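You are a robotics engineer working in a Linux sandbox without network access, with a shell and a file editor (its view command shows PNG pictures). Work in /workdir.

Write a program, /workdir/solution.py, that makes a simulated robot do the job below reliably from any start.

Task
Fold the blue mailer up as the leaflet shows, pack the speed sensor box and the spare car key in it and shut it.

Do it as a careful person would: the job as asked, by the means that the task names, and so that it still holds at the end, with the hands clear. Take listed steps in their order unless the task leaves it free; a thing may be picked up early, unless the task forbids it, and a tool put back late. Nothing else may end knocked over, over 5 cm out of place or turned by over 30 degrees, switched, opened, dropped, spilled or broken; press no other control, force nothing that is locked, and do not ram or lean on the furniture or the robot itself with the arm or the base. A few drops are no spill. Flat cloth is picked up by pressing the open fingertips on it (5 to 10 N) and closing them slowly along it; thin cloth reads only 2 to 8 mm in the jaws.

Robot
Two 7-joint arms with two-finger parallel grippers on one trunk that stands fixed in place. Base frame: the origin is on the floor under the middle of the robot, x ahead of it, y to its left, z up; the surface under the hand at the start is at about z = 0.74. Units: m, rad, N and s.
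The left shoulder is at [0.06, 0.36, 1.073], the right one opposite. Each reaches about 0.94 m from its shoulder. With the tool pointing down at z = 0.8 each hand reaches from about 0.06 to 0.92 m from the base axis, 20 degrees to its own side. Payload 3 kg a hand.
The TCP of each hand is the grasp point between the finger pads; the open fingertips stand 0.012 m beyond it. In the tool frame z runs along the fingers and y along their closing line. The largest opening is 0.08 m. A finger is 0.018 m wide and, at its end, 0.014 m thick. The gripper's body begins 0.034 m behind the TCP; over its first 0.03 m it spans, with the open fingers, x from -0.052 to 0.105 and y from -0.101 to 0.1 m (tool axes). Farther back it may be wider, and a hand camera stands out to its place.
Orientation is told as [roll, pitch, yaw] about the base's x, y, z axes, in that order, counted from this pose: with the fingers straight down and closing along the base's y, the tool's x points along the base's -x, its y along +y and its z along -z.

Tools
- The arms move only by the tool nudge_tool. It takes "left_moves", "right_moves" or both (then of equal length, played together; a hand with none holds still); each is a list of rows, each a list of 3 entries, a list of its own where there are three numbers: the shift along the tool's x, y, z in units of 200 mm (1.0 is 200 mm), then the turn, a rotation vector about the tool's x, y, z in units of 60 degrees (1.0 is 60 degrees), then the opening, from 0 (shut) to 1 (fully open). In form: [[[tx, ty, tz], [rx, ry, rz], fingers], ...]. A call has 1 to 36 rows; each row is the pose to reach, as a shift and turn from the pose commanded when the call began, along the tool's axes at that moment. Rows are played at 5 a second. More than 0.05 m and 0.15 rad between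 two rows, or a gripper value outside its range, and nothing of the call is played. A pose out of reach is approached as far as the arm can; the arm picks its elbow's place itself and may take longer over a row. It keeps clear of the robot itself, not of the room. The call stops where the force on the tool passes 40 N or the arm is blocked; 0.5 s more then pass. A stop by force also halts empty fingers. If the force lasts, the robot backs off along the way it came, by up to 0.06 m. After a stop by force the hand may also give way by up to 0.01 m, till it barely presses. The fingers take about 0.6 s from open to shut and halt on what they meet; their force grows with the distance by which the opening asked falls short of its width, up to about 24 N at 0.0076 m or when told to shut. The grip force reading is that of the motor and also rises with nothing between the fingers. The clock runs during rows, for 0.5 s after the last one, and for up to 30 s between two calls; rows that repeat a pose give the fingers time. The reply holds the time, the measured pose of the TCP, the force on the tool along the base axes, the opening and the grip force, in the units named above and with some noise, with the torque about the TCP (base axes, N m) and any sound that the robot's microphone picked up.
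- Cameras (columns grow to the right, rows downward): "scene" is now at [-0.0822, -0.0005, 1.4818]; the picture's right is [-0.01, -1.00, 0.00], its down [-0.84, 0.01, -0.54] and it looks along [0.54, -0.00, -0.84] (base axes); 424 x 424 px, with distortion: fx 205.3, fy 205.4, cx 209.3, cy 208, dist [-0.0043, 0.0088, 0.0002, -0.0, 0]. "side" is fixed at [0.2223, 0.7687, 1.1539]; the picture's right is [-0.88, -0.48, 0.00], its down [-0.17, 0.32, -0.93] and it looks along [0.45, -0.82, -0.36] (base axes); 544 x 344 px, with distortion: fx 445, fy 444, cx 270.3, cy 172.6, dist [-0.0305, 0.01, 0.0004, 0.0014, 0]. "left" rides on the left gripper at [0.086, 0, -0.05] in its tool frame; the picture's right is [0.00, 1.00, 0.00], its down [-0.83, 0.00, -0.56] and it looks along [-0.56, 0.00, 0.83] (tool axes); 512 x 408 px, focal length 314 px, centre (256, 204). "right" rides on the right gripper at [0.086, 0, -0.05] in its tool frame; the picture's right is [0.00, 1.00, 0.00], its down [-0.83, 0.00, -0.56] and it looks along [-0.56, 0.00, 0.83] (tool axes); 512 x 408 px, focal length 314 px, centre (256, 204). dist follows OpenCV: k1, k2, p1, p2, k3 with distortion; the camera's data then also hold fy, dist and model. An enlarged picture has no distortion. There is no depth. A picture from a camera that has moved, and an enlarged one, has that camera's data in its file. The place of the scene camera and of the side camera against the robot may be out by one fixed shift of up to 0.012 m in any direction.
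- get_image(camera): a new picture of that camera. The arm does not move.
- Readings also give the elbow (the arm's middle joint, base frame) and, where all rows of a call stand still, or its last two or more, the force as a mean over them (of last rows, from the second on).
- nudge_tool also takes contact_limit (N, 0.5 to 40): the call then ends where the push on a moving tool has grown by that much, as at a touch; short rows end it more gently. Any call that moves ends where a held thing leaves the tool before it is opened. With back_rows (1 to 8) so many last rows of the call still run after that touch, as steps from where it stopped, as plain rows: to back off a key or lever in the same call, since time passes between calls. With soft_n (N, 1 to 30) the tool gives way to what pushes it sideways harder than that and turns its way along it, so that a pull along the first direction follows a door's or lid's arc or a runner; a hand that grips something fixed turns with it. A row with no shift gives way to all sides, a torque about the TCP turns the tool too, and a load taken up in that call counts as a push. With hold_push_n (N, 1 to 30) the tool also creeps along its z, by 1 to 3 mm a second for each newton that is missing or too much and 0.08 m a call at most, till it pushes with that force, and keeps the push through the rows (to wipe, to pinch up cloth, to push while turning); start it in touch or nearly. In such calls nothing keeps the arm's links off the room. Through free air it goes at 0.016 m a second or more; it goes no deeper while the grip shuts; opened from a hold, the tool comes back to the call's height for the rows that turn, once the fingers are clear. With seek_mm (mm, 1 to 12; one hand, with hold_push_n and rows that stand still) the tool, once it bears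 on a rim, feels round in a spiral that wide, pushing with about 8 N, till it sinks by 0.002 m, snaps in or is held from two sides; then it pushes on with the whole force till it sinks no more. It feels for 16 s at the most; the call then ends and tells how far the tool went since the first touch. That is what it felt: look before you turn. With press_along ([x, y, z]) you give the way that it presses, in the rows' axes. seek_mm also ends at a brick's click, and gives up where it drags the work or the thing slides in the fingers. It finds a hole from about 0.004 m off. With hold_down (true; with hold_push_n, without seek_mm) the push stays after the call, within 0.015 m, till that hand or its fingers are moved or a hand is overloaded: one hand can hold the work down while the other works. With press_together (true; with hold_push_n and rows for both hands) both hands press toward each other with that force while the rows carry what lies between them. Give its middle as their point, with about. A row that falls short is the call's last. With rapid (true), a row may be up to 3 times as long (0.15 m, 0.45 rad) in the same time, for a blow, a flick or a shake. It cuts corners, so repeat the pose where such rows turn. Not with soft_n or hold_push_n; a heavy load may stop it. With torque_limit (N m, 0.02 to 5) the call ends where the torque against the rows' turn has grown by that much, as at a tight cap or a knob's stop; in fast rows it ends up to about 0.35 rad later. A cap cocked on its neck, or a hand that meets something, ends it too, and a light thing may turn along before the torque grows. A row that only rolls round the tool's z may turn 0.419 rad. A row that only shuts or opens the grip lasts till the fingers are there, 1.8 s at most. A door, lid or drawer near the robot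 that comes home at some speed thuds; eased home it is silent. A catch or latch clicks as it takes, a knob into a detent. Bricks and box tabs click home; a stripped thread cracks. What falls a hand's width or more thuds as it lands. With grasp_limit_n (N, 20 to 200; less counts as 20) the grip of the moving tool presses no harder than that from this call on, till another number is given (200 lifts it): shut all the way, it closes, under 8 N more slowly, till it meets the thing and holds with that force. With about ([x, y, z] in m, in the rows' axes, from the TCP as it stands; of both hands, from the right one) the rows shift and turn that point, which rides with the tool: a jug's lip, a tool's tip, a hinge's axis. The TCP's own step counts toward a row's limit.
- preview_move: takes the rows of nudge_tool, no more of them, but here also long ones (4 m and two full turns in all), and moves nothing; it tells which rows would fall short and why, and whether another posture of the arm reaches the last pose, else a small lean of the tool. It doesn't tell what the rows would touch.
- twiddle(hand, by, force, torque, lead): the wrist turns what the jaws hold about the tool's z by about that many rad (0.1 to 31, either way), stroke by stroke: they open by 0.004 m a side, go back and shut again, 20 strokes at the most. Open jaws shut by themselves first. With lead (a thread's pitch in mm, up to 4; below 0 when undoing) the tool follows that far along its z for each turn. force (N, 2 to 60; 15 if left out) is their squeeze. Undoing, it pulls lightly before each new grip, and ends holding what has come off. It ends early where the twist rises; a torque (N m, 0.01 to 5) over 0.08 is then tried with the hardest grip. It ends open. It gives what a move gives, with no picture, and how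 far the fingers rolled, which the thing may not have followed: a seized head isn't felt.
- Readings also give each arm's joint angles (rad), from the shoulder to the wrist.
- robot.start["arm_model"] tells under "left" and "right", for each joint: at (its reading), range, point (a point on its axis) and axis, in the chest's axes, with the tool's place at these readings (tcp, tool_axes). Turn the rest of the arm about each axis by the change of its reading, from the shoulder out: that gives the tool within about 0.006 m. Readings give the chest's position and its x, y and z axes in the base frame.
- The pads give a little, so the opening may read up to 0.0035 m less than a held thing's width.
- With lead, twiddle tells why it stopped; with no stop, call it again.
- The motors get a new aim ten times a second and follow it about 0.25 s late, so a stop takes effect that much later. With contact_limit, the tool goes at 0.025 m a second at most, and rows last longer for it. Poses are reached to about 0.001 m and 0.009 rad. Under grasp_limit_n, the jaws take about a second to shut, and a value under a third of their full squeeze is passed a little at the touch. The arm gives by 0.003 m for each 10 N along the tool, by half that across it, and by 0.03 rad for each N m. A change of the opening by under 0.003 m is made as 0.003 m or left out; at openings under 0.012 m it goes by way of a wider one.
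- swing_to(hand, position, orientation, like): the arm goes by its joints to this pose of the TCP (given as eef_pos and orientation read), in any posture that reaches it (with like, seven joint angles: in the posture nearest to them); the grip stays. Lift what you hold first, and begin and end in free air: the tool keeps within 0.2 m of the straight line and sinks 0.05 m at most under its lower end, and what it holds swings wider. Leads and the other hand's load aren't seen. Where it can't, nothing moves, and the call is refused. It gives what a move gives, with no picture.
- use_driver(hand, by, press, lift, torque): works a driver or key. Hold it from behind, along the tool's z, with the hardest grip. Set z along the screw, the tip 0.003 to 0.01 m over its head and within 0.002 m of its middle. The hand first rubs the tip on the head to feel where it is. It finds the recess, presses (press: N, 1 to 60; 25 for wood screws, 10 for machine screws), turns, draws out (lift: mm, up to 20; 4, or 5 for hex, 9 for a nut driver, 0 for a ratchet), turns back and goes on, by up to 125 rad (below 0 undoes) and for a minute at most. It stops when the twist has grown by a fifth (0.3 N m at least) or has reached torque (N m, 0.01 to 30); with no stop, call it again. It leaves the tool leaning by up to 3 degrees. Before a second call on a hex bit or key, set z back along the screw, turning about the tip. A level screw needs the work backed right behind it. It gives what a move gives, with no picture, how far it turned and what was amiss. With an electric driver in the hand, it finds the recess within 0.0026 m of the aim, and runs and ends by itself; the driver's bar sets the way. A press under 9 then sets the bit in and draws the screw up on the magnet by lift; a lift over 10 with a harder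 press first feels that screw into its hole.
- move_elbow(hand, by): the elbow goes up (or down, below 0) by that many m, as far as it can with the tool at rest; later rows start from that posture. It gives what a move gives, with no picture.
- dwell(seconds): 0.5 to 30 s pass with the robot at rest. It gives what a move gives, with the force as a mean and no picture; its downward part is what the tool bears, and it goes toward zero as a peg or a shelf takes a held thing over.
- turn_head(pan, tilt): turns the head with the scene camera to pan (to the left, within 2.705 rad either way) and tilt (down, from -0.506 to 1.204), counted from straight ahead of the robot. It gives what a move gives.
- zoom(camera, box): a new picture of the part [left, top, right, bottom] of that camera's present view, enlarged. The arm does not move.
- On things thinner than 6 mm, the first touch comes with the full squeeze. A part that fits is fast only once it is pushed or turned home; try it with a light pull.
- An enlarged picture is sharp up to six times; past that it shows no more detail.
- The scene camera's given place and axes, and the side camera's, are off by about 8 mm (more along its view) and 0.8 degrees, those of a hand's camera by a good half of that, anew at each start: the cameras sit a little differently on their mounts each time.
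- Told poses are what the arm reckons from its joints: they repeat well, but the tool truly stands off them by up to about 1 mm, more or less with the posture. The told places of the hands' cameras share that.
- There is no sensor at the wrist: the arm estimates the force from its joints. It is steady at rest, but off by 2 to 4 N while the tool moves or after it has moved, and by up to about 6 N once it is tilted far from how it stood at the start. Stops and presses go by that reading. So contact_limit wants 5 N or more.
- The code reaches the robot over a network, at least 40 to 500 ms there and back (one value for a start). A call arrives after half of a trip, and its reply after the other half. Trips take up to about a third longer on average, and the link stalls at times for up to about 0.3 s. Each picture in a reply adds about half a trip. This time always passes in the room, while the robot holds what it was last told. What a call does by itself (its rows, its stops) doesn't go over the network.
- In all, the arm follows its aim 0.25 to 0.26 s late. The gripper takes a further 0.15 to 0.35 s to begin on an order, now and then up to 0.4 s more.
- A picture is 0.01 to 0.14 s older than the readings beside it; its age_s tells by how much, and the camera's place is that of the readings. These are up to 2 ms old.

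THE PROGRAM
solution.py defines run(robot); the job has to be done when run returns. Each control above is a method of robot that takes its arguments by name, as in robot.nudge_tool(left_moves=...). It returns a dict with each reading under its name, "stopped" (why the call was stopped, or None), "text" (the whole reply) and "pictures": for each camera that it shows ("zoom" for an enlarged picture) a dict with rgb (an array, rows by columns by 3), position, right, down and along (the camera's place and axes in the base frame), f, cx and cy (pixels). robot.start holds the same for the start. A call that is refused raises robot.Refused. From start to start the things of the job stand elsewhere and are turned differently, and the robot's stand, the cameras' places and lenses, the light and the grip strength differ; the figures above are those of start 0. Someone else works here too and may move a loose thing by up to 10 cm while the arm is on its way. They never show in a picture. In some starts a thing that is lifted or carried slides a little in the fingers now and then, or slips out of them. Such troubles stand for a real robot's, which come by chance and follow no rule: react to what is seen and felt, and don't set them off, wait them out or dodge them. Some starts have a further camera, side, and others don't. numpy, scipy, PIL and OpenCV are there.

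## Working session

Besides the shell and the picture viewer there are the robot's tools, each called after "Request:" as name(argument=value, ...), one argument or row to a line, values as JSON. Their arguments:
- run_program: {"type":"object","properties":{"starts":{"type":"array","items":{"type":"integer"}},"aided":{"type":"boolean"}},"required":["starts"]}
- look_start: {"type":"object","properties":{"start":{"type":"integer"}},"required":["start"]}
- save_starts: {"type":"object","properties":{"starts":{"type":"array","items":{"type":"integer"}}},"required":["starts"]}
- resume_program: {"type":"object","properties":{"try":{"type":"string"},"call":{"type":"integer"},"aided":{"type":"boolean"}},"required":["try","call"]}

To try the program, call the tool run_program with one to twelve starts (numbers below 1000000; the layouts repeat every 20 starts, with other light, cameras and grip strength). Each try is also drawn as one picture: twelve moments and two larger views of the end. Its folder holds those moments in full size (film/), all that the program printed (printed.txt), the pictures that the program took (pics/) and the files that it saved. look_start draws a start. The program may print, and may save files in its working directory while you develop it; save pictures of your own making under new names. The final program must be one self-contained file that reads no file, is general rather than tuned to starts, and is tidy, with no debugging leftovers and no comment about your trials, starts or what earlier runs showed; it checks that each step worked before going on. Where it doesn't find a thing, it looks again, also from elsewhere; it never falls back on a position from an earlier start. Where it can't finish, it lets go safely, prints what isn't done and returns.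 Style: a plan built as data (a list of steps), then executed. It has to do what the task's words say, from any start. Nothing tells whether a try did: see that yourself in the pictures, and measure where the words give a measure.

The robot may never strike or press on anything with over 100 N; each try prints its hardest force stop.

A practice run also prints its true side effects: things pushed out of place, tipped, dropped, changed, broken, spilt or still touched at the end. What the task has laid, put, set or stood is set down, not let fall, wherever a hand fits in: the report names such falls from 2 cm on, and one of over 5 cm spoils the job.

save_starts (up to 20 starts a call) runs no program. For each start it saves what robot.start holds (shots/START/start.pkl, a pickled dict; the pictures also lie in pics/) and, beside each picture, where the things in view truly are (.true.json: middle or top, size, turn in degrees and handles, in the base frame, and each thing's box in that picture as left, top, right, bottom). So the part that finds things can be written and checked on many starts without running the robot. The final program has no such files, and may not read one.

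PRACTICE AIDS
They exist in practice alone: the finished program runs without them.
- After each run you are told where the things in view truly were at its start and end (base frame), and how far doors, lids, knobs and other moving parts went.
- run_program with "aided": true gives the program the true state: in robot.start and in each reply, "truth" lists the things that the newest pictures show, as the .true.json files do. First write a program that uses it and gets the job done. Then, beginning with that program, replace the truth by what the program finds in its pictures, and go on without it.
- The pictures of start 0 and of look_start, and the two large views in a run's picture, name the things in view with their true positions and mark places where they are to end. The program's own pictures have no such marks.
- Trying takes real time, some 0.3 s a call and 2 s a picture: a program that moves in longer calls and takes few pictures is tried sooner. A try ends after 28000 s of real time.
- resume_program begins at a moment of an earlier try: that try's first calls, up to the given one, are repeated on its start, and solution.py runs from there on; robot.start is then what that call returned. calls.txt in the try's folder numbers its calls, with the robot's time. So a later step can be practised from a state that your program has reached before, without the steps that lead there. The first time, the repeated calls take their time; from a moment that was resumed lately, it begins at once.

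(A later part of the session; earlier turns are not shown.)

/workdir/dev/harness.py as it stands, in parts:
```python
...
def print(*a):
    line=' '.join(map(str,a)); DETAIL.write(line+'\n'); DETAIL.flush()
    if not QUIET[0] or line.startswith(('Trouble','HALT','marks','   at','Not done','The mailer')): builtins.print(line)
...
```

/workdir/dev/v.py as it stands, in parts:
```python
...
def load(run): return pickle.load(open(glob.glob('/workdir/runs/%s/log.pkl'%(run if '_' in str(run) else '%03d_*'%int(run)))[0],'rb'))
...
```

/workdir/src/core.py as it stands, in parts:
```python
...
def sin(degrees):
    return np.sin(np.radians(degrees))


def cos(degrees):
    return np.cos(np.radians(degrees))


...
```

```bash
cd /workdir && sed -n 520,740p src/steps.py; cat src/model.py
```

```text
        def roll(t):
            lean = np.interp(t, (181, 250), (22, 0))
            hand = dict(lean=(0, lean), finger=-1)
            shut = behind(chain(max(t, 181)), "left inner", -4, 196, **hand)
            return behind(chain(t), "left inner", -4, 196, gap=(92 - shut[1]) / cos(lean), **hand)

        self.work(side, shifted(roll(35), y=45), 100, roll(35), 60, *map(roll, span(35, 95, 10)))
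        self.help(side, 20, shifted(on_front_wall(90, 0), z=-3))
        self.folds["front"] = 90
        self.work(side, 60, *map(roll, span(95, 250, 10)))

    def lock_side(self, side):
        """Pinches the double wall lightly and presses its top down till the tab clicks into the floor."""
        def pinch(gap, z=23):
            return pose(-4, 90.5 - gap / 2, z, gap=gap)

        self.work(side, 30, pinch(20))
        clicks = self.rig.clicks
        for gap in (10, 10.4, 9.6, 10, 10.8, 9.2, 10):
            self.work(side, 30, pinch(16), pinch(16), *[pinch(gap)] * 4, 6, pinch(gap, 14), 15, pinch(gap))
            if self.rig.clicks > clicks:
                break
        self.work(side, 30, pose(-4, 85, 23, gap=30), 120, pose(-4, 85, 90, gap=30), 220, pose(-20, 220, 170, gap=30))
        return self.rig.clicks > clicks

    # -- packing

    def fetch(self, item, grip_at, width):
        """Picks an item up for packing and gives the hand; gives None if it lies in the box already."""
        self.let_go()
        site = self.find(item)
        if self.packed(item, site) is not None:
            return None
        if abs(site[1] - self.site[1]) < 240:
            side = 1 if site[1] > self.site[1] else -1
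            self.draw_to(side, site[1] - side * 240)
            self.let_go()
            self.put_aside(item)
            self.draw_to(side, 0)
            self.let_go()
            site = self.find(item)
        return self.pick(item, site, grip_at, width)

    def pack_sensor(self):
        """The hand can't reach the floor, so the sensor box goes in slanted, one corner first."""
        def by_its_end(site, side):
            yaw = wrap(site[2], 180)
            return pose(*spot(vec(*site[:2], yaw), (-38, 0)), 8, yaw=yaw, gap=65)

        if side := self.fetch(SENSOR, by_its_end, 40):
            level = pose(0, 38, -2, yaw=-90)
            slant = turn(Z, -26.5) @ turn(X, 31) @ turn(Y, -37)
            down = pose_of(vec(-2, -8, 46.5) + slant @ level[:3], slant @ axes(level), -120, 0)
            self.carry(pose(-40, 300, 18, yaw=-90))
            self.confirm()
            self.carry(pose(-55, 210, 90, yaw=-90))
            self.work(side, 150, pose(-67, 165, 92, yaw=-90), pose(-67, 70, 92, yaw=-90), shifted(down, x=-25, z=72),
                      80, shifted(down, x=-3, z=55), shifted(down, z=20), 20, shifted(down, z=5), 7.5, down, carrying=True)
            self.load = None
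            self.work(side, shifted(down, gap=48), shifted(down, gap=48), 25, shifted(down, back=20, gap=48),
                      150, shifted(down, back=90, gap=48), 220, pose(-20, 230, 190, yaw=-60, gap=48))
        self.sensor_corners()

    def sensor_corners(self):
        view = self.look_inside(1)
        self.look()
        corners = self.packed(SENSOR, find_item(view, SENSOR, self.edge))
        if corners is None:
            raise Trouble(f"the {SENSOR.name} is not in the mailer")
        return corners

    def settle_sensor(self, side):
        """Tilts the box, so that the sensor box slides to the back wall and leaves room for the key."""
        level = on_front_wall(90, 0)
        self.hold_front(side)
        tilts = [swung(level, Y, angle, (53, 0, 0)) for angle in span(3, 46, 8)]
        self.help(side, 60, *tilts, *tilts[-1:] * 4, *tilts[::-1], 10, level, carrying=True)
        self.let_go()
        if self.sensor_corners()[:, 0].min() < -6:
            raise Trouble(f"the {SENSOR.name} leaves no room")

    def pack_key(self):
        def by_its_ends(site, side):
            return pose(*site[:2], 4, yaw=wrap(site[2] + 90, 180), gap=80)

        down = pose(-23, 0, 19.5)
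        if side := self.fetch(KEY, by_its_ends, 68):
            self.carry(pose(-30, 270, 14))
            self.confirm()
            self.carry(pose(-30, 200, 84), pose(-28, 140, 84))
            self.work(side, 150, pose(-25, 0, 84), 80, shifted(down, z=15), 15, down, carrying=True)
            self.load = None
            self.work(side, shifted(down, gap=80), shifted(down, gap=80), 100, shifted(down, x=-5, z=80, gap=80),
                      220, pose(-30, 230, 150, gap=80))
        view = self.look_inside(-1)
        drawing = draw_block(view, vec(*spot(self.site, down[:2]), self.site[2] + 90), KEY.size)
        if (drawing * view.foreign).sum() < 0.6 * drawing.sum() and self.packed(KEY, find_item(view, KEY, self.edge)) is None:
            raise Trouble(f"the {KEY.name} is not in the mailer")

    # -- shutting

    def fold_wing(self, side, hold):
        def stroke(angle):
            *lean, u = blend((23, 51, 172), (-43, 25, 176), (angle - 30) / 130)
            return behind({"back": 90, "left wing": angle}, "left wing", u, 117, lean=lean)

        hold(self, side)
        self.rig.home(side, elbow_out=0)
        self.work(side, pose(40, 240, 150, lean=(15, 40)), shifted(stroke(-20), x=8, y=60), shifted(stroke(-20), x=8),
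                  60, *map(stroke, span(-10, 168, 10)))
        self.rig.wait(5)
        self.work(side, 100, *map(stroke, span(168, 70, 12)), 220, shifted(stroke(70), y=70))
        self.rest(side)

    def fold_flap(self, side):
        def stroke(angle):
            return behind({"back": 90, "lid": 5, "flap": angle}, "flap", 254, 30, lean=(20, 20))

        self.hold_side(side)
        self.work(side, shifted(stroke(-25), x=10, y=150, z=10), shifted(stroke(-25), x=10), 60, *map(stroke, span(-15, 105, 10)))
        self.rig.wait(5)
        self.work(side, 100, *map(stroke, span(105, 40, 12)), 220, shifted(stroke(40), z=30), shifted(stroke(40), y=120, z=30))
        self.rest(side)

    def shut(self, side):
        """One finger folds the flap under while the other swings the lid down; the helper backs the box."""
        def astride(lid, flap):
            folds = {"back": 90, "lid": lid, "flap": flap}
            hand = dict(lean=(np.interp(lid, (0, 50), (24, -7)), 0), yaw=-90)
            reach = np.interp(lid, (50, 75), (246, 225))
            near, far = behind(folds, "flap", reach, -15, finger=-1, **hand), behind(folds, "lid", 200, -15, finger=1, **hand)
            normal = panel_frames(folds)["lid"][0][:, 2]
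            gap = (far - near)[:3] @ normal / (axes(near)[:, 1] @ normal) + np.interp(flap, (50, 100), (24, 0))
            return behind(folds, "flap", reach, -15, finger=-1, gap=gap, **hand)

        self.let_go()
        lid, flap = self.folds["lid"] + 5, self.folds["flap"] - 15
        stop = touching(vec(52, -70, 42), X, lean=(22, -36), yaw=90)
        over = pose(-38, -15, 68.5, yaw=-90, gap=64)
        tuck = [] if lid > 75 else [
            astride(lid, flap), 30, *(astride(lid, angle) for angle in span(flap, 115, 9)),
            40, *(astride(angle, 115) for angle in span(lid, 62, 5)), 30, astride(68, 112), astride(74, 107),
            pose(-27, -15, 68.5, lean=(-2, 0), yaw=-90, gap=42)]
        self.both(side, [pose(20, 160, 260, yaw=-90, gap=40), shifted((tuck or [over])[0], z=45)],
                  [pose(40, -220, 120, lean=(10, -30), yaw=90), shifted(stop, x=20, y=-70, z=10)])
        self.confirm()
        self.help(side, shifted(stop, x=15), 40, stop)
        self.work(side, 80, *tuck, over, 7.5, shifted(over, z=-14))
        self.rig.wait(6)
        self.work(side, 40, shifted(over, z=15), 220, shifted(over, z=90), pose(0, 220, 200, yaw=-45, gap=70))
        self.help(side, 60, shifted(stop, x=15), 220, shifted(stop, x=20, y=-70, z=10), pose(0, -240, 200, yaw=45))
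        self.rest(*HAND)
        self.check_lid(side)

    def check_lid(self, side):
        """Only a view from the side shows whether the lid is all the way down."""
        self.look(("lid", "flap"))
        if self.folds["lid"] > 70:
            self.work(side, pose(0, 155, 205, lean=(0, 28), yaw=-90, gap=80))
            view = self.hand_view(side)
            self.rest(side)
            self.folds = fit_mailer(view, self.site, {**self.folds, "lid": 90, "flap": 90}, {"lid": span(70, 90, 2)})[1]
        if self.folds["lid"] < 86:
            raise Trouble(f"the lid stands at {self.folds['lid']:.0f} degrees")


# A step: what it does, how, with which arguments, and the range in which it has to leave each fold.
Step = namedtuple("Step", "aim action arguments folds", defaults=((), {}))
PLAN = [
    Step("find the blank", Job.survey),
    Step("lay the speed sensor box aside", Job.put_aside, (SENSOR,)),
    Step("lay the spare car key aside", Job.put_aside, (KEY,)),
    Step("slide the blank to the table's edge", Job.place_blank),
    Step("raise the back wall", Job.raise_back, (), {"back": (30, 100)}),
    Step("fold up the front wall", Job.fold_front, (), {"front": (65, 100)}),
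    Step("fold up the back wall", Job.fold_back, (), {"back": (78, 105), "left back ear": (-30, 15), "right back ear": (-30, 15)}),
    Step("draw the mailer onto the table", Job.draw_to, (1, 0)),
    Step("fold in the left ears", Job.fold_ears, (1,), {"back": (55, 100), "left front ear": (78, 115), "left back ear": (78, 115)}),
    Step("fold in the right ears", Job.fold_ears, (-1,), {"back": (55, 100), "right front ear": (78, 115), "right back ear": (78, 115)}),
    Step("stand the back wall upright", Job.stand_back, (-1,), {"back": (85, 96)}),
    Step("fold over and lock the right wall", Job.fold_side, (-1,)),
    Step("fold over and lock the left wall", Job.fold_side, (1,)),
    Step("pack the speed sensor box", Job.pack_sensor),
    Step("settle it at the back wall", Job.settle_sensor, (1,)),
    Step("pack the spare car key", Job.pack_key),
    Step("fold in the lid's left wing", Job.fold_wing, (1, Job.hold_front), {"lid": (-10, 15), "left wing": (85, 115)}),
    Step("fold in the lid's right wing", Job.fold_wing, (-1, Job.hold_side), {"right wing": (85, 115)}),
    Step("fold the tuck flap", Job.fold_flap, (-1,), {"flap": (40, 80)}),
    Step("shut the lid and tuck the flap in", Job.shut, (-1,)),
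]
ATTEMPTS = 4


def carry_out(job, step):
    """Tries a step till it has worked, a few times at most; tells whether it has."""
    troubles = Trouble, job.robot.Refused
    for attempt in range(ATTEMPTS):
        try:
            if attempt and job.edge and not job.amiss(step.folds) and step.folds:
                return True
            step.action(job, *step.arguments)
            job.check(step.folds)
            return True
        except troubles as trouble:
            print(f"Trouble at '{step.aim}': {trouble}")
        for _ in range(3):
            with suppress(*troubles):
                job.withdraw()
                break
    return False


def run(robot):
    job = Job(robot)
    for index, step in enumerate(PLAN):
        if not carry_out(job, step):
            print("Not done:", "; ".join(rest.aim for rest in PLAN[index:]))
            return
    print("The mailer is folded, packed and shut.")

# ---------------------------------------------------------------- the mailer
# Its frame lies in the middle of the floor panel: u toward the lid, v to the left.
CARD = 3.0
HALF_DEPTH = 51.5
CENTROID = vec(55, 0)                     # of the flat blank

Item = namedtuple("Item", "name size colour")
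SENSOR = Item("speed sensor box", (100, 40, 20), "green")
KEY = Item("spare car key", (68, 36, 16), "black")


def rect(u0, u1, v0, v1):
    return [(u0, v0), (u1, v0), (u1, v1), (u0, v1)]


def mailer_panels():
    """For each panel of the flat blank: its parent, a point and the axis of its crease, its outline."""
    panels = {
        "floor": (None, None, None, rect(-51.5, 51.5, -88.2, 88.2)),
        "front": ("floor", (-51.5, 0), Y, rect(-113, -51.5, -84.7, 84.7)),
        "back": ("floor", (51.5, 0), -Y, rect(51.5, 112, -84.7, 84.7)),
        "lid": ("back", (112, 0), -Y, rect(112, 212, -77, 77)),
        "flap": ("lid", (212, 0), -Y, [(212, -72), (247, -72), (260, -67), (266.5, -54),
                                       (266.5, 54), (260, 67), (247, 72), (212, 72)]),
    }
    ear = [(53.2, 84.7), (110, 84.7), (110, 107), (94.5, 132), (53.2, 132)]
    wing = [(114, 77), (120, 95), (135, 113), (158, 128), (188, 128), (207, 77)]
    for side, name in HAND.items():
        for part, parent, crease, outline in (
                ("front ear", "front", 84.7, [(-u, v) for u, v in ear]),
                ("back ear", "back", 84.7, ear),
                ("wing", "lid", 77, wing),
                ("outer", "floor", 88.2, rect(-52.5, 52.5, 88.2, 149.5)),
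                ("top", name + " outer", 149.5, rect(-48, 48, 149.5, 156)),
                ("inner", name + " top", 156, [(-48, 156), (48, 156), (45.5, 215.5), (-45.5, 215.5)])):
            panels[f"{name} {part}"] = (parent, (0, side * crease), side * X, [(u, side * v) for u, v in outline])
    return panels


PANELS = mailer_panels()


def panel_frames(folds):
    """Rotation and shift that take each panel from the flat blank to its folded place."""
    frames = {}
    for name, (parent, point, axis, _) in PANELS.items():
        if parent is None:
            frames[name] = np.eye(3), np.zeros(3)
            continue
        spin, pivot = turn(axis, folds.get(name, 0)), vec(*point, CARD / 2)
        outer_spin, outer_shift = frames[parent]
        frames[name] = outer_spin @ spin, outer_shift + outer_spin @ (pivot - spin @ pivot)
    return frames


def touching(point, normal, lean=(0, 0), yaw=0, gap=0, finger=0):
    """The pose in which a fingertip (finger 1 or -1; 0 for both) touches a face at point."""
    way = axes(pose(0, 0, 0, lean, yaw)).T @ normal
    half_width = 7 if finger else 14 + gap / 2
    depth = 6 * abs(way[0]) + 3 * np.hypot(way[0], way[2]) + half_width * abs(way[1]) + 12 * max(way[2], 0)
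    return pose(*(point + depth * normal), lean, yaw, gap, point=(0, finger * (gap / 2 + 7), -3))


def behind(folds, panel, u, v, **hand):
    """The pose in which a fingertip touches the outer face of a panel at u, v of the flat blank."""
    spin, shift = panel_frames(folds)[panel]
    return touching(spin @ vec(u, v, 0) + shift, -spin[:, 2], **hand)


def blend(first, last, share):
    share = np.clip(share, 0, 1)
    return vec(*first) * (1 - share) + vec(*last) * share


def on_front_wall(angle, gap, depth=20, v=-50, out=32):
    """The pose in which the right hand, leaning out to its side, has the front wall between its pads."""
    upright = pose(-HALF_DEPTH, v, 63 - depth, (0, -out), 90, gap)
    return swung(upright, Y, angle - 90, (-HALF_DEPTH, 0, CARD / 2))


SIDE_GRIP = pose(-18, -85, 44, lean=(-33, 0), gap=36)


def spot(site, point):
    """Where a point of the frame at site lies on the table."""
    return site[:2] + turn(Z, site[2])[:2, :2] @ point


def within(site, point):
    """Where a point of the table lies in the frame at site."""
    return (point[:2] - site[:2]) @ turn(Z, site[2])[:2, :2]


def apart(site, other):
    """How far two sites differ, in mm at 100 mm from their middle."""
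    return np.linalg.norm(site[:2] - other[:2]) + 100 * abs(np.radians(wrap(site[2] - other[2])))
```

```bash
cd /workdir && cat src/vision.py; cat dev/harness.py dev/mk.py dev/ed.py dev/rep.py
```

```text
# ---------------------------------------------------------------- seeing
# Things are measured by drawing them as a camera would see them and
# adjusting the drawing till it covers the right colours in the picture.
WOOD = vec(125, 100, 73)                  # the table top under white light
MAP_CORNER, MAP_SIZE = vec(250, -560), vec(760, 1120)
FINE = 2                                  # drawings have this many pixels to one of the picture


class View:
    """A picture, sorted by colour, with its camera and the part of it that the arms leave free."""

    def __init__(self, picture, error=np.zeros(6), limbs=(), rows=None):
        rgb = cv2.GaussianBlur(picture["rgb"][:rows].astype(np.float32), (0, 0), 0.6)
        warm = rgb[..., 0] > 1.3 * rgb[..., 2] + 4
        if warm.mean() < 0.02:
            raise Trouble("the table is not in view")
        red, green, blue = cv2.split((rgb * WOOD / np.median(rgb[warm], 0)).astype(np.float32))
        cool = (blue - red) / (blue + red + 12)
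        self.blue = np.clip((cool - 0.09) / 0.16, 0, 1) * (blue > green)
        self.wood = np.clip((-cool - 0.05) / 0.12, 0, 1)
        self.foreign = (1 - self.wood) * (1 - self.blue)
        self.green = (green > 1.25 * red + 4) & (green > blue)
        self.light = green
        self.picture = picture
        self.correct(error)
        hidden = self.canvas()
        for *ends, radius in limbs:
            beads = np.linspace(*ends, 12)
            for centre, depth in zip(self.project(beads), (beads - self.eye) @ self.frame[2]):
                if depth > radius:
                    cv2.circle(hidden, tuple(map(int, FINE * centre)), int(FINE * radius * picture["f"] / depth), 255, -1)
        self.free = 1 - self.shrunk(hidden)

    def correct(self, error):
        """Puts the camera off its told place by error: a shift and a turn in its own axes."""
        told = np.array([self.picture[key] for key in ("right", "down", "along")])
        self.eye = 1000 * vec(*self.picture["position"]) - TABLE + error[:3] @ told
        self.frame = turn(error[3:], 1) @ told

    def project(self, points):
        local = (points - self.eye) @ self.frame.T
        return local[..., :2] / np.maximum(local[..., 2:], 1) * self.picture["f"] + (self.picture["cx"], self.picture["cy"])

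    def leave_out(self, other, layer):
        """Disregards what a layer marks in another view from the same place."""
        rows, columns = np.indices(self.blue.shape) + 0.5
        rays = np.dstack([columns - self.picture["cx"], rows - self.picture["cy"], np.full(rows.shape, self.picture["f"])])
        pixels = other.project(self.eye + rays @ self.frame) - 0.5
        self.free *= 1 - cv2.remap(layer, pixels.astype(np.float32), None, cv2.INTER_LINEAR)

    def canvas(self):
        return np.zeros(FINE * np.array(self.blue.shape), np.uint8)

    def shrunk(self, canvas):
        return cv2.resize(canvas, self.blue.shape[::-1], interpolation=cv2.INTER_AREA).astype(np.float32) / 255

    def paint(self, canvas, points, value):
        """Fills the outline of a convex body."""
        corners = np.round(16 * (FINE * self.project(points) - 0.5)).astype(np.int32)
        cv2.fillConvexPoly(canvas, cv2.convexHull(corners), value, shift=4)

    def from_above(self, layer, step, height=0):
        """A layer of the picture as a map of the table, with x down its rows and y along them."""
        x, y = np.meshgrid(*[np.arange(0, size, step) for size in MAP_SIZE], indexing="ij")
        pixels = self.project(np.dstack([x + MAP_CORNER[0], y + MAP_CORNER[1], np.full(x.shape, height)])) - 0.5
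        return cv2.remap(layer.astype(np.float32), pixels.astype(np.float32), None, cv2.INTER_LINEAR)


def cut_edges():
    """For each panel, short pieces of its rim that are no creases: their ends and outward normals."""
    outlines = {name: np.array(panel[3], np.float32) for name, panel in PANELS.items()}
    edges = {}
    for name, outline in outlines.items():
        pieces = []
        for first, last in zip(outline, np.roll(outline, -1, 0)):
            length = np.linalg.norm(last - first)
            normal = vec(last[1] - first[1], first[0] - last[0]) / length
            normal *= np.sign(normal @ (first - outline.mean(0)))
            ends = np.linspace(first, last, int(length / 8) + 2)
            for a, b in zip(ends, ends[1:]):
                beyond = tuple(map(float, (a + b) / 2 + 0.5 * normal))
                if all(cv2.pointPolygonTest(other, beyond, False) < 0 for other in outlines.values()):
                    pieces.append([(*a, 0), (*b, 0), (*b, CARD), (*a, CARD), (*normal, 0)])
        edges[name] = np.array(pieces).reshape(-1, 5, 3)
    return edges


CUT_EDGES = cut_edges()


def draw_mailer(view, site, folds):
    """Where the view shows blue card: on the panels, but not on their cut edges."""
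    canvas, heading = view.canvas(), turn(Z, site[2])
    frames = {name: (heading @ spin, heading @ shift + (site[0], site[1], 0))
              for name, (spin, shift) in panel_frames(folds).items()}
    pieces = []
    for name, (spin, shift) in frames.items():
        corners = np.array([(u, v, w) for u, v in PANELS[name][3] for w in (0, CARD)]) @ spin.T + shift
        view.paint(canvas, np.maximum(corners, (-np.inf, -np.inf, CARD)), 255)
        own = CUT_EDGES[name] @ spin.T
        own[:, :4] += shift
        pieces.append(own[np.einsum("ij,ij->i", own[:, 4], view.eye - own[:, 0]) > 0])
    pieces = np.concatenate(pieces)
    middles = pieces[:, :4].mean(1) + 0.5 * pieces[:, 4]
    shown = np.ones(len(pieces), bool)
    for name, (spin, shift) in frames.items():
        near, far = (middles - shift) @ spin - CARD / 2 * Z, (view.eye - shift) @ spin - CARD / 2 * Z
        crossing = near[:, :2] + (far - near)[:, :2] * near[:, 2:] / (near[:, 2:] - far[2])
        outline = np.array(PANELS[name][3])
        along, out = np.roll(outline, -1, 0) - outline, crossing[:, None] - outline
        hand = along[:, 0] * out[..., 1] - along[:, 1] * out[..., 0]
        shown &= ~((near[:, 2] * far[2] < 0) & ((hand > 0).all(1) | (hand < 0).all(1)))
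    for piece in pieces[shown]:
        view.paint(canvas, piece[:4], 0)
    return view.shrunk(canvas)


def draw_block(view, site, size):
    canvas = view.canvas()
    corners = np.array([(x, y, z) for x in (-0.5, 0.5) for y in (-0.5, 0.5) for z in (0, 1)]) * size
    view.paint(canvas, corners @ turn(Z, site[2]).T + (site[0], site[1], 0), 255)
    return view.shrunk(canvas)


def align(differences, guess, spread, nudge, scales=(8, 4, 2, 1)):
    """The values near guess (within about spread) that make the difference pictures smallest.

    A change of a value by its nudge moves the drawing by about a pixel."""
    def misfit(values, scale):
        small = [cv2.resize(image, None, fx=1 / scale, fy=1 / scale, interpolation=cv2.INTER_AREA)
                 for image in differences(values)]
        return np.concatenate([scale * cv2.GaussianBlur(image, (0, 0), 1).ravel() for image in small]
                              + [2 * (values - guess) / spread])

    values = guess.copy()
    for scale in scales:
        for _ in range(4):
            steps = np.diag(nudge * scale / 2)
            slopes = sparse.vstack([sparse.csr_matrix(misfit(values + step, scale) - misfit(values - step, scale)) / 2
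                                    for step in steps])
            change = -np.linalg.solve((slopes @ slopes.T).toarray(), slopes @ misfit(values, scale))
            values = values + np.clip(change, -4, 4) @ steps
            if abs(change).max() < 0.5:
                break
    return values


def search_mailer(view, folds, headings):
    """The rough site of the mailer anywhere on the table."""
    step, reach, middle = 4, 70, vec(590, 0)
    row, column = ((middle - MAP_CORNER) / step).astype(int)
    table = np.pad(view.from_above((2 * view.blue - 1) * view.free, step), reach)
    found = []
    for heading in headings:
        drawing = view.from_above(draw_mailer(view, (*middle, heading), folds), step)
        pattern = drawing[row - reach:row + reach + 1, column - reach:column + reach + 1]
        _, score, _, place = cv2.minMaxLoc(cv2.matchTemplate(table, pattern, cv2.TM_CCORR))
        found.append((score, *(MAP_CORNER + step * vec(*place[::-1])), heading))
    return vec(*max(found)[1:])


def mismatch(view, drawing):
    """The share of a drawing that lies on bare wood."""
    return (drawing * view.wood * view.free).sum() / max((drawing * view.free).sum(), 1)


def fit_mailer(view, site, folds, loose):
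    """The site and the folds that fit the view; loose maps each fold in doubt to the angles that it may have."""
    names = list(loose)

    def differences(values):
        drawing = draw_mailer(view, values[:3], {**folds, **dict(zip(names, values[3:]))})
        return [(drawing - view.blue) * view.free]

    values = vec(*site, *[folds.get(name, 0) for name in names])
    spread, nudge = vec(30, 30, 10, *[10] * len(names)), vec(1, 1, 0.4, *[1] * len(names))
    for scales in ((8, 4), (2, 1)):
        for index, name in enumerate(names, 3):
            trials = [np.where(np.arange(len(values)) == index, angle, values) for angle in (values[index], *loose[name])]
            values = min(trials, key=lambda trial: (cv2.GaussianBlur(differences(trial)[0], (0, 0), 2) ** 2).sum())
        values = align(differences, values, spread, nudge, scales)
    return values[:3], {**folds, **dict(zip(names, values[3:]))}


def other_blue(view, site):
    """What is blue in a view of the flat blank without being the blank, such as the leaflet's drawings."""
    blank = cv2.dilate(draw_mailer(view, site, {}), np.ones((9, 9), np.uint8))
    return cv2.dilate(np.float32((view.blue > 0.2) & (blank == 0)), np.ones((3, 3), np.uint8))


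def find_edge(view):
    """The x of the table's front edge: where its dark face ends and its top begins."""
    wood, light = view.from_above(view.wood, 1), view.from_above(view.light, 1)
    blue = view.from_above(view.blue, 1)
    edges = []
    for y in range(-360, 360, 40):
        strip = np.s_[:, int(y - MAP_CORNER[1]):int(y - MAP_CORNER[1]) + 40]
        start = np.argmax(np.convolve(wood[strip].mean(1) > 0.6, np.ones(40), "valid") > 39)
        if start and blue[strip][start - 10:start + 50].max() < 0.5:
            rise = np.gradient(np.median(light[strip], 1))[start + 6:start + 40]
            edges.append((y + 20, MAP_CORNER[0] + start + 6 + np.argmax(rise)))
    if len(edges) < 5:
        raise Trouble("the table's edge is not in view")
    return theilslopes(*np.array(edges).T[::-1], method="joint").intercept


def find_item(view, item, edge):
    """The site of an item that the view shows on the table or in the mailer, else None."""
    step, height = 2, item.size[2] / 2
    spots = view.from_above(view.foreign * view.free, step, height) > 0.5
    spots[:int((edge + 10 - MAP_CORNER[0]) / step)] = False
    spots = cv2.morphologyEx(spots.astype(np.uint8), cv2.MORPH_OPEN, np.ones((7, 7), np.uint8))
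    green, dark = view.from_above(view.green, step, height), view.from_above(view.light < 70, step, height)
    count, labels = cv2.connectedComponents(spots)
    found = []
    for label in range(1, count):
        patch = labels == label
        (x, y), sides, angle = cv2.minAreaRect((np.argwhere(patch) * step + MAP_CORNER).astype(np.float32))
        doubt = abs(max(sides) - item.size[0] - 3) + abs(min(sides) - item.size[1] - 5)
        colour = "green" if green[patch].mean() > 0.12 else "black" if dark[patch].mean() > 0.4 else None
        if doubt < 28 and colour == item.colour:
            found.append((doubt, x, y, angle + 90 * (sides[1] > sides[0])))
    if not found:
        return None
    return align(lambda site: [(draw_block(view, site, item.size) - view.foreign) * view.free],
                 vec(*min(found)[1:]), vec(20, 20, 20), vec(1, 1, 1.5), (4, 2, 1))


def slippage(before, now):
    """How far the print on a thing between the fingers has moved from one picture of that hand to another."""
    def patch(picture, margin):
        top, left, bottom, right = (picture["f"] * vec(0.27, -0.15, 0.53, 0.15) + 2 * [picture["cy"], picture["cx"]]).astype(int)
        grey = cv2.GaussianBlur(picture["rgb"].mean(2, dtype=np.float32), (0, 0), 1.5)
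        return grey[top - margin:bottom + margin, left - margin:right + margin]

    reach, distance = 30, 95
    place = cv2.minMaxLoc(cv2.matchTemplate(patch(now, reach), patch(before, 0), cv2.TM_CCOEFF_NORMED))[3]
    return np.linalg.norm(vec(*place) - reach) * distance / now["f"]


def calibrate(views, sites):
    """How each camera sits off its told place, from its views of the flat blank and the sites seen in them."""
    cameras, site = list(views), sites["left"]
    guess = [site] + [vec(*views[name][0].frame @ (*(site - sites[name])[:2], 0), 0, 0, 0) for name in cameras]
    spread = [vec(20, 20, 5)] + [vec(6, 6, 8, 0.6, 0.6, 0.6) * (2 if name == "scene" else 1) for name in cameras]
    nudge = [vec(1, 1, 0.4)] + [vec(1, 1, 3, 0.1, 0.1, 0.4) for name in cameras]

    @lru_cache(maxsize=12)
    def seen_by(name, site, error):
        for view in views[name]:
            view.correct(vec(*error))
        return [(draw_mailer(view, site, {}) - view.blue) * view.free for view in views[name]]

    def differences(values):
        for name, error in zip(cameras, values[3:].reshape(-1, 6)):
            yield from seen_by(name, tuple(values[:3]), tuple(error))

    values = align(differences, *map(np.concatenate, (guess, spread, nudge)))
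    site, errors = values[:3], dict(zip(cameras, values[3:].reshape(-1, 6)))
    for name, error in errors.items():
        for view in views[name]:
            view.correct(error)
            if mismatch(view, draw_mailer(view, site, {})) > 0.008:
                raise Trouble("the cameras disagree on where the blank lies")
    return site, errors


# ---------------- dev harness
import pickle,sys,time,traceback
np.set_printoptions(precision=1,suppress=True,linewidth=200)
RESUME=None
NCALL=0
NOW=[None,'']
TRUTH={}; LOG=[]; MARKS={}
import builtins
QUIET=[False]; DETAIL=open('detail.txt','w')
def print(*a):
    line=' '.join(map(str,a)); DETAIL.write(line+'\n'); DETAIL.flush()
    if not QUIET[0] or line.startswith(('Trouble','HALT','marks','   at','Not done','The mailer')): builtins.print(line)
Rig.force=lambda s,h:vec(*s.reading.get(HAND[h]+"_mean force",s.reading[HAND[h]+"_contact_force"]))
Rig.lag=lambda s,h:s.measured(h,s.aim[h][5])[:3]-s.aim[h][:3]
class Spy:
    def __init__(s,r): s.r=r; s.Refused=r.Refused; s.start=r.start; s.clock=r.start.get('clock',0); s.n=NCALL; s.note(r.start)
    def note(s,r):
        s.clock=r.get('clock',s.clock); 'left_joint angles' in r and LOG.append(('q',s.n,NOW[1],r['left_joint angles'],r['right_joint angles'],r['left_contact_force'],r['right_contact_force'],r['left_finger_force'],r['right_finger_force'],r['left_opening'],r['right_opening'])); t=r.get('truth')
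        if t:
            for x in (t['things'] if isinstance(t,dict) else t): TRUTH[x['name'].replace('blue mailer ','')]=x
    def __getattr__(s,n):
        def f(**k):
            r=getattr(s.r,n)(**k); s.n+=1; s.note(r)
            for l in (r.get('text') or '').splitlines():
                if 'heard' in l or 'out of reach' in l: print('   [%d] %s'%(s.n,l.strip()[:150]))
            if r.get('stopped'): print('   [%d] stopped: %s'%(s.n,r['stopped'][:150]))
            return r
        return f
NAMES={'front':'front wall','back':'back wall','lid':'lid','flap':'tuck flap'}; SHORT={k:k for k in NAMES}
for _s,_n in(('L','left'),('R','right')):
    for _k,_p,_v in(('fear','front ear','front ear'),('bear','back ear','back ear'),('wing','wing','lid wing'),('outer','outer','outer wall'),('top','top','wall top'),('inner','inner','inner wall')): NAMES[_n+' '+_p]=_n+' '+_v; SHORT[_n+' '+_p]=_k+_s
def true_angles(): return {k:TRUTH[v]['now'] for k,v in NAMES.items() if v in TRUTH}
def true_site():
    m=TRUTH['blue mailer']; return vec(1e3*m['centre'][0],1e3*m['centre'][1],wrap(m['yaw']+90))
def dsite(a,b,per=360): return np.r_[a[:2]-b[:2],wrap(a[2]-b[2],per)]
def tell(job,tag,side=None):
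    r=job.rig; s='%s t%.0f n%d '%(tag,job.robot.clock,job.robot.n)
    if TRUTH:
        m=TRUTH['blue mailer']; s+=' '.join('%s %.0f'%(SHORT[k],v) for k,v in true_angles().items() if abs(v)>=2 and k not in job.locked)+' | %.0f %.0f %.0f'%tuple(true_site())+(' tilt%s'%m['tilt'] if m['tilt'] else '')
    else: s+=' '.join('%s %.0f'%(SHORT[k],v) for k,v in job.folds.items() if k not in job.locked)+' | %s'%job.site
    s+=' | j1 %.1f %.1f'%tuple(r.reading[n+'_joint angles'][0] for n in HAND.values())
    for h in ([side] if side else []): s+=' | lag %s F %s gap %.1f'%(r.lag(h),np.round(r.force(h)),r.gap(h))
    print(s)
def items(job,tag):
    m=true_site(); s=tag
    for n in('speed sensor box','spare car key'):
        t=TRUTH[n]; c=turn(Z,-m[2])@(1e3*vec(*t['centre'])-vec(m[0],m[1],740)); s+=' | %s %s yaw %.0f tilt %s'%(n[:5],np.round(c),wrap(t['yaw']-m[2]-90,180),t['tilt'])
    print(s)
def snap(job,name,cam='side',at=(0,0,50),rad=170):
    c=job.robot.get_image(camera=cam)['pictures'][cam]
    P=(placed(job.site,pose(*at))[:3]+TABLE)/1e3; d=P-c['position']; z=d@c['along']; u=vec(c['cx']+c['f']*(d@c['right'])/z,c['cy']+c['f']*(d@c['down'])/z)
    H,W=c['rgb'].shape[:2]; r=min(rad/1e3*c['f']/z,H/2); rx=r*W/H; x0=np.clip(u[0]-rx,0,W-2*rx); y0=np.clip(u[1]-r,0,H-2*r)
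    p=job.robot.zoom(camera=cam,box=[int(b) for b in(x0,y0,x0+2*rx,y0+2*r)])['pictures']['zoom']
    cv2.imwrite(name+'.png',p['rgb'][:,:,::-1])
_init=View.__init__
def _vinit(s,picture,error=np.zeros(6),limbs=(),rows=None):
    limbs=list(limbs); s.args=dict(picture={k:v for k,v in picture.items() if k!='rgb'},png=cv2.imencode('.png',picture['rgb'])[1],error=error,limbs=limbs,rows=rows,truth=dict(TRUTH),step=NOW[1],n=NOW[0].robot.n); _init(s,picture,error,limbs,rows)
View.__init__=_vinit
_fit=fit_mailer
def fit_mailer(view,site,folds,loose):
    out=_fit(view,site,folds,loose); LOG.append(('fit',view.args,site.copy(),dict(folds),loose,out))
    s='   fit mis %.3f'%mismatch(view,draw_mailer(view,*out))
    if TRUTH: a=true_angles(); s+=' err %s '%dsite(out[0],true_site())+' '.join('%s %.0f'%(SHORT[k],out[1][k]-a[k]) for k in loose if k in a)
    print(s); return out
_find=find_item
def find_item(view,item,edge):
    out=_find(view,item,edge); LOG.append(('item',view.args,tuple(item),edge,out)); t=TRUTH.get(item.name)
    print('   item',item.name[:5],out if out is None or not t else 'err %s'%dsite(out,vec(1e3*t['centre'][0],1e3*t['centre'][1],t['yaw']),180)); return out
_cal=calibrate
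def calibrate(views,sites):
    LOG.append(('cal',{k:[v.args for v in w] for k,w in views.items()},sites)); t=time.process_time(); out=_cal(views,sites)
    print('   cal %.1fs'%(time.process_time()-t),dsite(out[0],true_site()) if TRUTH else out[0],*out[1].values()); return out
def packdrop(b):
    return b and (b[0].eye,b[0].frame,{k:b[0].picture[k] for k in('f','cx','cy')},cv2.imencode('.png',np.uint8(255*b[1]))[1])
def unpackdrop(b):
    if not b: return None
    v=View.__new__(View); v.eye,v.frame,v.picture=b[:3]; return v,np.float32(cv2.imdecode(b[3],0))/255
def mark(job,name):
    MARKS[name]=(job.robot.n,pickle.dumps(dict(backdrop=packdrop(job.backdrop),table=job.rig.table,aim=job.rig.aim,truth=TRUTH,reading={k:v for k,v in job.rig.reading.items() if k not in('pictures','truth','text','arm_model')},**{k:v for k,v in job.__dict__.items() if k not in('rig','robot','scene','backdrop') and (k!='load' or not v)})))
    pickle.dump(MARKS,open('state.pkl','wb'))
def steps(job,first,last=99):
    for i,step in list(enumerate(PLAN))[first:last]:
        mark(job,str(i)); NOW[1]=i
        try: ok=carry_out(job,step)
        finally: tell(job,'== %d %s'%(i,step.action.__name__))
        if not ok: raise Trouble('gave up')
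        if i==0: print('   edge %.0f'%job.edge)
        if i==3: print('   edge level %.1f %.1f'%tuple(t[2]-740 for t in job.rig.table.values()))
        if TRUTH and 'pack' in step.aim or 'settle' in step.aim and TRUTH: job.robot.get_image(camera='scene'); items(job,'   ')
def run(robot):
    robot=Spy(robot); job=Job(robot); NOW[0]=job
    if RESUME:
        st=pickle.loads(RESUME); job.rig.aim=st.pop('aim'); job.rig.table=st.pop('table',job.rig.table); t=st.pop('truth'); TRUTH.update({**t,**TRUTH}); job.rig.reading={**st.pop('reading'),**{k:v for k,v in robot.start.items() if k!='pictures'}}; job.__dict__.update(st); job.backdrop=unpackdrop(st.get('backdrop'))
        job.scene=View(robot.get_image(camera='scene')['pictures']['scene'],job.errors['scene'])
    try: test(job)
    except Exception as e:
        print('HALT',repr(e)[:200])
        if not isinstance(e,(Trouble,robot.Refused)): traceback.print_exc()
        else: print('   at',[(f.name,f.lineno) for f in traceback.extract_tb(e.__traceback__)][-4:])
        robot.get_image(camera='scene')
        for h in HAND: tell(job,'halt',h)
        if job.site is not None:
            snap(job,'halt_scene','scene',rad=230)
            try: snap(job,'halt_side',rad=230)
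            except robot.Refused: pass
    mark(job,'end'); pickle.dump(LOG,open('log.pkl','wb')); print('marks',' '.join('%s:%d'%(k,v[0]) for k,v in MARKS.items()))
def traced(job,cam='side',at=(60,0,30),rad=230,every=1,hands=(1,-1)):
    """snapshot + truth after every play"""
    play=job.rig.play; k=[0]
    def p(paths,*a,**o):
        r=play(paths,*a,**o); k[0]+=1
        if k[0]%every==0: snap(job,'t%02d'%k[0],cam,at,rad)
        else: job.robot.get_image(camera='scene')
        tell(job,'  t%02d'%k[0],list(paths)[0]); return r
    job.rig.play=p
def chopped(job,rows=6,cam=None,at=(20,0,110),rad=130,when=lambda paths,o:True):
    """truth (and a snapshot) every few rows"""
    play=job.rig.play; k=[0]
    def p(paths,*a,**o):
        n=max(map(len,paths.values()))
        if not when(paths,o): return play(paths,*a,**o)
        for i in range(0,n,rows):
            r=play({s:v[i:i+rows] for s,v in paths.items() if v[i:i+rows]},*a,**o); k[0]+=1
            if cam: snap(job,'t%02d'%k[0],cam,at,rad)
            else: job.robot.get_image(camera='scene')
            tell(job,'  t%02d'%k[0],list(paths)[0])
        return r
    job.rig.play=p
_withdraw=Job.withdraw; NT=[0]
def _w(job):
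    NT[0]+=1
    if NT[0]<=6 and job.scene is not None:
        job.robot.get_image(camera='scene')
        for h in HAND: tell(job,'   trouble',h)
        if job.site is not None:
            snap(job,'w%d_scene'%NT[0],'scene',rad=260)
            try: snap(job,'w%d_side'%NT[0],rad=230)
            except job.robot.Refused: pass
    _withdraw(job)
Job.withdraw=_w
_slip=slippage
def slippage(a,b):
    m=_slip(a,b); print('   slippage %.1f'%m); return m
_mis=mismatch
def mismatch(view,drawing):
    m=_mis(view,drawing); f=sys._getframe(1).f_code.co_name
    if f in('pick','carry'): print('   %s %.3f'%(f,m)); LOG.append((f,view.args,m))
    return m
def _confirm(job):
    v=job.mailer_view(); m=mismatch(v,draw_mailer(v,job.site,job.folds)); LOG.append(('confirm',v.args,job.site.copy(),dict(job.folds),m))
    if m>0.006: print('   confirm %.3f'%m)
    if m>0.02: raise Trouble("the mailer has moved")
Job.confirm=_confirm
"""mk.py 'python body of test(job)' | file.py  [run mark]: builds solution.py = src parts + harness + experiment"""
import sys,pickle,glob,os
s=''.join(open('/workdir/src/%s.py'%n).read() for n in('core','model','vision','steps'))+open('/workdir/dev/harness.py').read()
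if len(sys.argv)>2:
    d=glob.glob('/workdir/runs/%s'%(sys.argv[2] if '_' in sys.argv[2] else '%03d_*'%int(sys.argv[2])))[0]
    n,blob=pickle.load(open(d+'/state.pkl','rb'))[sys.argv[3]]; print('resume',os.path.basename(d),'call',n)
    s=s.replace('RESUME=None','RESUME=%r'%blob).replace('NCALL=0','NCALL=%d'%n)
s+=open(sys.argv[1]).read() if os.path.exists(sys.argv[1]) else 'def test(job):\n    '+sys.argv[1]+'\n'
compile(s,'solution.py','exec'); open('/workdir/solution.py','w').write(s)
def sub(f,a,b,n=1):
    f='/workdir/src/%s.py'%f if '/' not in f else f
    s=open(f).read(); assert s.count(a)>=1,(f,a); assert n==0 or s.count(a)==1,('many',a); open(f,'w').write(s.replace(a,b))
def func(f,name,new):
    """replace a whole def (method or function)"""
    import re
    f='/workdir/src/%s.py'%f; s=open(f).read(); m=re.search(r'^( *)def %s\('%name,s,re.M); ind=m.group(1)
    e=re.compile(r'\n\n+(?= {0,%d}\S)'%len(ind)).search(s,m.end()); end=e.start() if e else len(s.rstrip('\n'))
    open(f,'w').write(s[:m.start()]+new.strip('\n')+s[end:])
"""rep.py run: compact report of each start of a run"""
exec(open('/workdir/dev/arms.py').read())
import re,os
for d in sorted(glob.glob('/workdir/runs/%s*'%sys.argv[1])):
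    print('##',os.path.basename(d))
    if os.path.exists(d+'/log.pkl'):
        L=pickle.load(open(d+'/log.pkl','rb')); c={}; f={}
        for e in L:
            if e[0]=='q':
                c[e[2]]=min(c.get(e[2],(999,)),clear(np.array(e[3]),np.array(e[4]))); f[e[2]]=max(f.get(e[2],0),np.linalg.norm(e[5]),np.linalg.norm(e[6]))
        print(' clear',' '.join('%s:%d%s'%(k,v[0],v[1][0]+v[2][0]) for k,v in c.items() if v[0]<30),' force',' '.join('%s:%.0f'%kv for kv in f.items() if kv[1]>25))
        print(' grip',' '.join('%s:%.0f/%.1f'%(k,*max((e[7+h],1e3*e[9+h]) for e in L if e[0]=='q' and e[2]==k for h in(0,1))) for k in(1,2,7,11,13,15) if k in c))
    out=[]
    for l in open(d+'/detail.txt'):
        m=re.match(r'== (\d+) \S+ t(\d+) n\d+ (.*)\| (.*) \| j1',l)
        if m and int(m[1]) in(3,4,5,6,10,12,18,19): out.append('%s[%s%s]'%(m[1],m[3].strip() if int(m[1]) not in(3,) else '',' @'+m[4] if int(m[1]) in(3,6,19) else ''))
        elif l.startswith('    | speed') : last=l.strip()
        elif l.startswith('   fit'):
            m=re.match(r'   fit mis (\S+) err \[(.*)\](.*)',l)
            if m and out:
                e=vec(*m[2].split())
                if float(m[1])>0.012 or abs(e[:2]).max()>3 or abs(e[2])>1.3: out.append('{%s}'%l.strip()[4:60])
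        elif l.startswith(('   confirm','   edge')): out.append('{%s}'%l.strip())
    print(' ',' '.join(out))
```

```bash
cd /workdir && cat > /tmp/q.py <<'EOF'
import pickle,glob,numpy as np,json
np.set_printoptions(precision=1,suppress=True,linewidth=200)
for d in ['runs/079_start13','runs/079_start10','runs/073_start9']:
    L=pickle.load(open(d+'/log.pkl','rb')); print(d)
    for e in L:
        if e[0]=='q' and e[2] in ('',0): print(e[1],np.array(e[3]),np.array(e[4]))
for s in range(20):
    t=json.load(open(glob.glob('shots/%d/pics/*scene*.true.json'%s)[0]))
    t=t['things'] if isinstance(t,dict) else t
    m=[x for x in t if x['name']=='blue mailer'][0]; h=np.radians(m['yaw']+90)
    print(s,'centroid %.0f %.0f head %.0f'%(1e3*m['centre'][0]+55*np.cos(h),1e3*m['centre'][1]+55*np.sin(h),(m['yaw']+90+180)%360-180),end='; ')
EOF
python3 /tmp/q.py
```

```text
runs/079_start13
0 [-0.9 -0.2  0.   2.6  0.   0.8 -0.9] [ 0.3 -0.   0.1  2.2  0.   1.   0.4]
1 [-0.8 -0.7  0.2  2.8  0.1  1.  -0.7] [-0.2 -0.7 -0.4  2.8 -0.3  1.1 -0.3]
2 [-0.5 -0.7 -0.1  2.8 -0.1  1.  -0.5] [-0.2 -0.7 -0.4  2.8 -0.3  1.1 -0.3]
3 [-0.5 -0.7 -0.1  2.8 -0.1  1.  -0.5] [-0.5 -0.7 -0.1  2.8 -0.1  1.  -0.5]
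4 [-0.5 -0.7 -0.1  2.8 -0.1  1.  -0.5] [-0.5 -0.7 -0.1  2.8 -0.1  1.  -0.5]
8 [-0.2 -0.2  0.6  2.3  0.1  1.   0.6] [-0.5 -0.7 -0.1  2.8 -0.1  1.  -0.5]
10 [-0.2  0.1  0.4  2.  -0.1  1.  -1.5] [-0.5 -0.7 -0.1  2.8 -0.1  1.  -0.5]
12 [-0.8 -0.7  0.2  2.8  0.1  1.  -0.7] [-0.5 -0.7 -0.1  2.8 -0.1  1.  -0.5]
13 [-0.8 -0.7  0.2  2.8  0.1  1.  -0.7] [ 0.2  0.6  0.8  1.5 -0.4  1.2  1.3]
15 [-0.8 -0.7  0.2  2.8  0.1  1.  -0.7] [-0.2  0.7  1.1  1.5 -0.6  1.3 -0.8]
17 [-0.8 -0.7  0.2  2.8  0.1  1.  -0.7] [-2.6  1.2  2.2  2.7 -0.9  1.5  0.2]
runs/079_start10
0 [ 0.5 -0.   0.1  2.3  0.   0.9  0.6] [ 0.1 -0.5  0.1  2.5  0.1  1.1  0.2]
1 [-0.1 -0.8 -0.5  2.8 -0.4  1.1 -0.3] [-0.2 -0.7 -0.3  2.8 -0.3  1.  -0.4]
2 [-0.5 -0.7 -0.1  2.8 -0.1  1.  -0.5] [-0.2 -0.7 -0.3  2.8 -0.3  1.  -0.4]
3 [-0.5 -0.7 -0.1  2.8 -0.1  1.  -0.5] [-0.5 -0.7 -0.1  2.8 -0.1  1.  -0.5]
4 [-0.5 -0.7 -0.1  2.8 -0.1  1.  -0.5] [-0.5 -0.7 -0.1  2.8 -0.1  1.  -0.5]
8 [ 0.3  0.7  0.7  1.3 -0.4  1.3  1.2] [-0.5 -0.7 -0.1  2.8 -0.1  1.  -0.5]
10 [-0.   0.8  1.   1.2 -0.7  1.4 -0.8] [-0.5 -0.7 -0.1  2.8 -0.1  1.  -0.5]
12 [-1.1 -0.8  0.5  2.8  0.4  1.1 -0.9] [-0.5 -0.7 -0.1  2.8 -0.1  1.  -0.5]
13 [-1.1 -0.8  0.5  2.8  0.4  1.1 -0.9] [-0.1 -0.1  0.6  2.2  0.   1.   0.6]
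15 [-1.1 -0.8  0.5  2.8  0.4  1.1 -0.9] [-0.4  0.2  0.6  1.9 -0.1  1.1 -1.5]
17 [-1.1 -0.8  0.5  2.8  0.4  1.1 -0.9] [-0.8 -0.7  0.2  2.8  0.2  1.  -0.7]
runs/073_start9
0 [ 0.2  0.3  0.1  1.9 -0.   1.   0.3] [ 0.1 -0.5  0.1  2.7  0.   0.9  0.1]
1 [-0.3 -0.7 -0.3  2.8 -0.2  1.  -0.4] [-0.3 -0.7 -0.3  2.8 -0.2  1.  -0.4]
2 [-0.5 -0.7 -0.1  2.8 -0.1  1.  -0.5] [-0.3 -0.7 -0.3  2.8 -0.2  1.  -0.4]
3 [-0.5 -0.7 -0.1  2.8 -0.1  1.  -0.5] [-0.5 -0.7 -0.1  2.8 -0.1  1.  -0.5]
4 [-0.5 -0.7 -0.1  2.8 -0.1  1.  -0.5] [-0.5 -0.7 -0.1  2.8 -0.1  1.  -0.5]
8 [ 0.1  0.4  0.9  1.7 -0.4  1.2  1.3] [-0.5 -0.7 -0.1  2.8 -0.1  1.  -0.5]
10 [-0.3  0.6  1.2  1.7 -0.6  1.3 -0.8] [-0.5 -0.7 -0.1  2.8 -0.1  1.  -0.5]
12 [-2.6  1.2  2.2  2.7 -0.9  1.5  0.2] [-0.5 -0.7 -0.1  2.8 -0.1  1.  -0.5]
13 [-2.6  1.2  2.2  2.7 -0.9  1.5  0.2] [-0.2 -0.2  0.7  2.3  0.1  1.   0.7]
15 [-2.6  1.2  2.2  2.7 -0.9  1.5  0.2] [-0.2  0.1  0.5  2.1 -0.   1.  -1.5]
17 [-2.6  1.2  2.2  2.7 -0.9  1.5  0.2] [-0.8 -0.7  0.2  2.8  0.1  1.  -0.7]
0 centroid 658 89 head 27; 1 centroid 567 -26 head -123; 2 centroid 551 -92 head -161; 3 centroid 648 54 head -1; 4 centroid 682 -94 head -25; 5 centroid 598 -170 head -60; 6 centroid 650 -31 head 8; 7 centroid 611 -78 head 20; 8 centroid 667 -86 head -21; 9 centroid 590 -102 head -169; 10 centroid 661 -134 head -26; 11 centroid 688 103 head -61; 12 centroid 674 -103 head -45; 13 centroid 612 147 head 32; 14 centroid 678 -96 head -10; 15 centroid 636 -177 head -27; 16 centroid 682 146 head 127; 17 centroid 643 64 head 1; 18 centroid 615 -101 head -5; 19 centroid 585 116 head 14; 
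```

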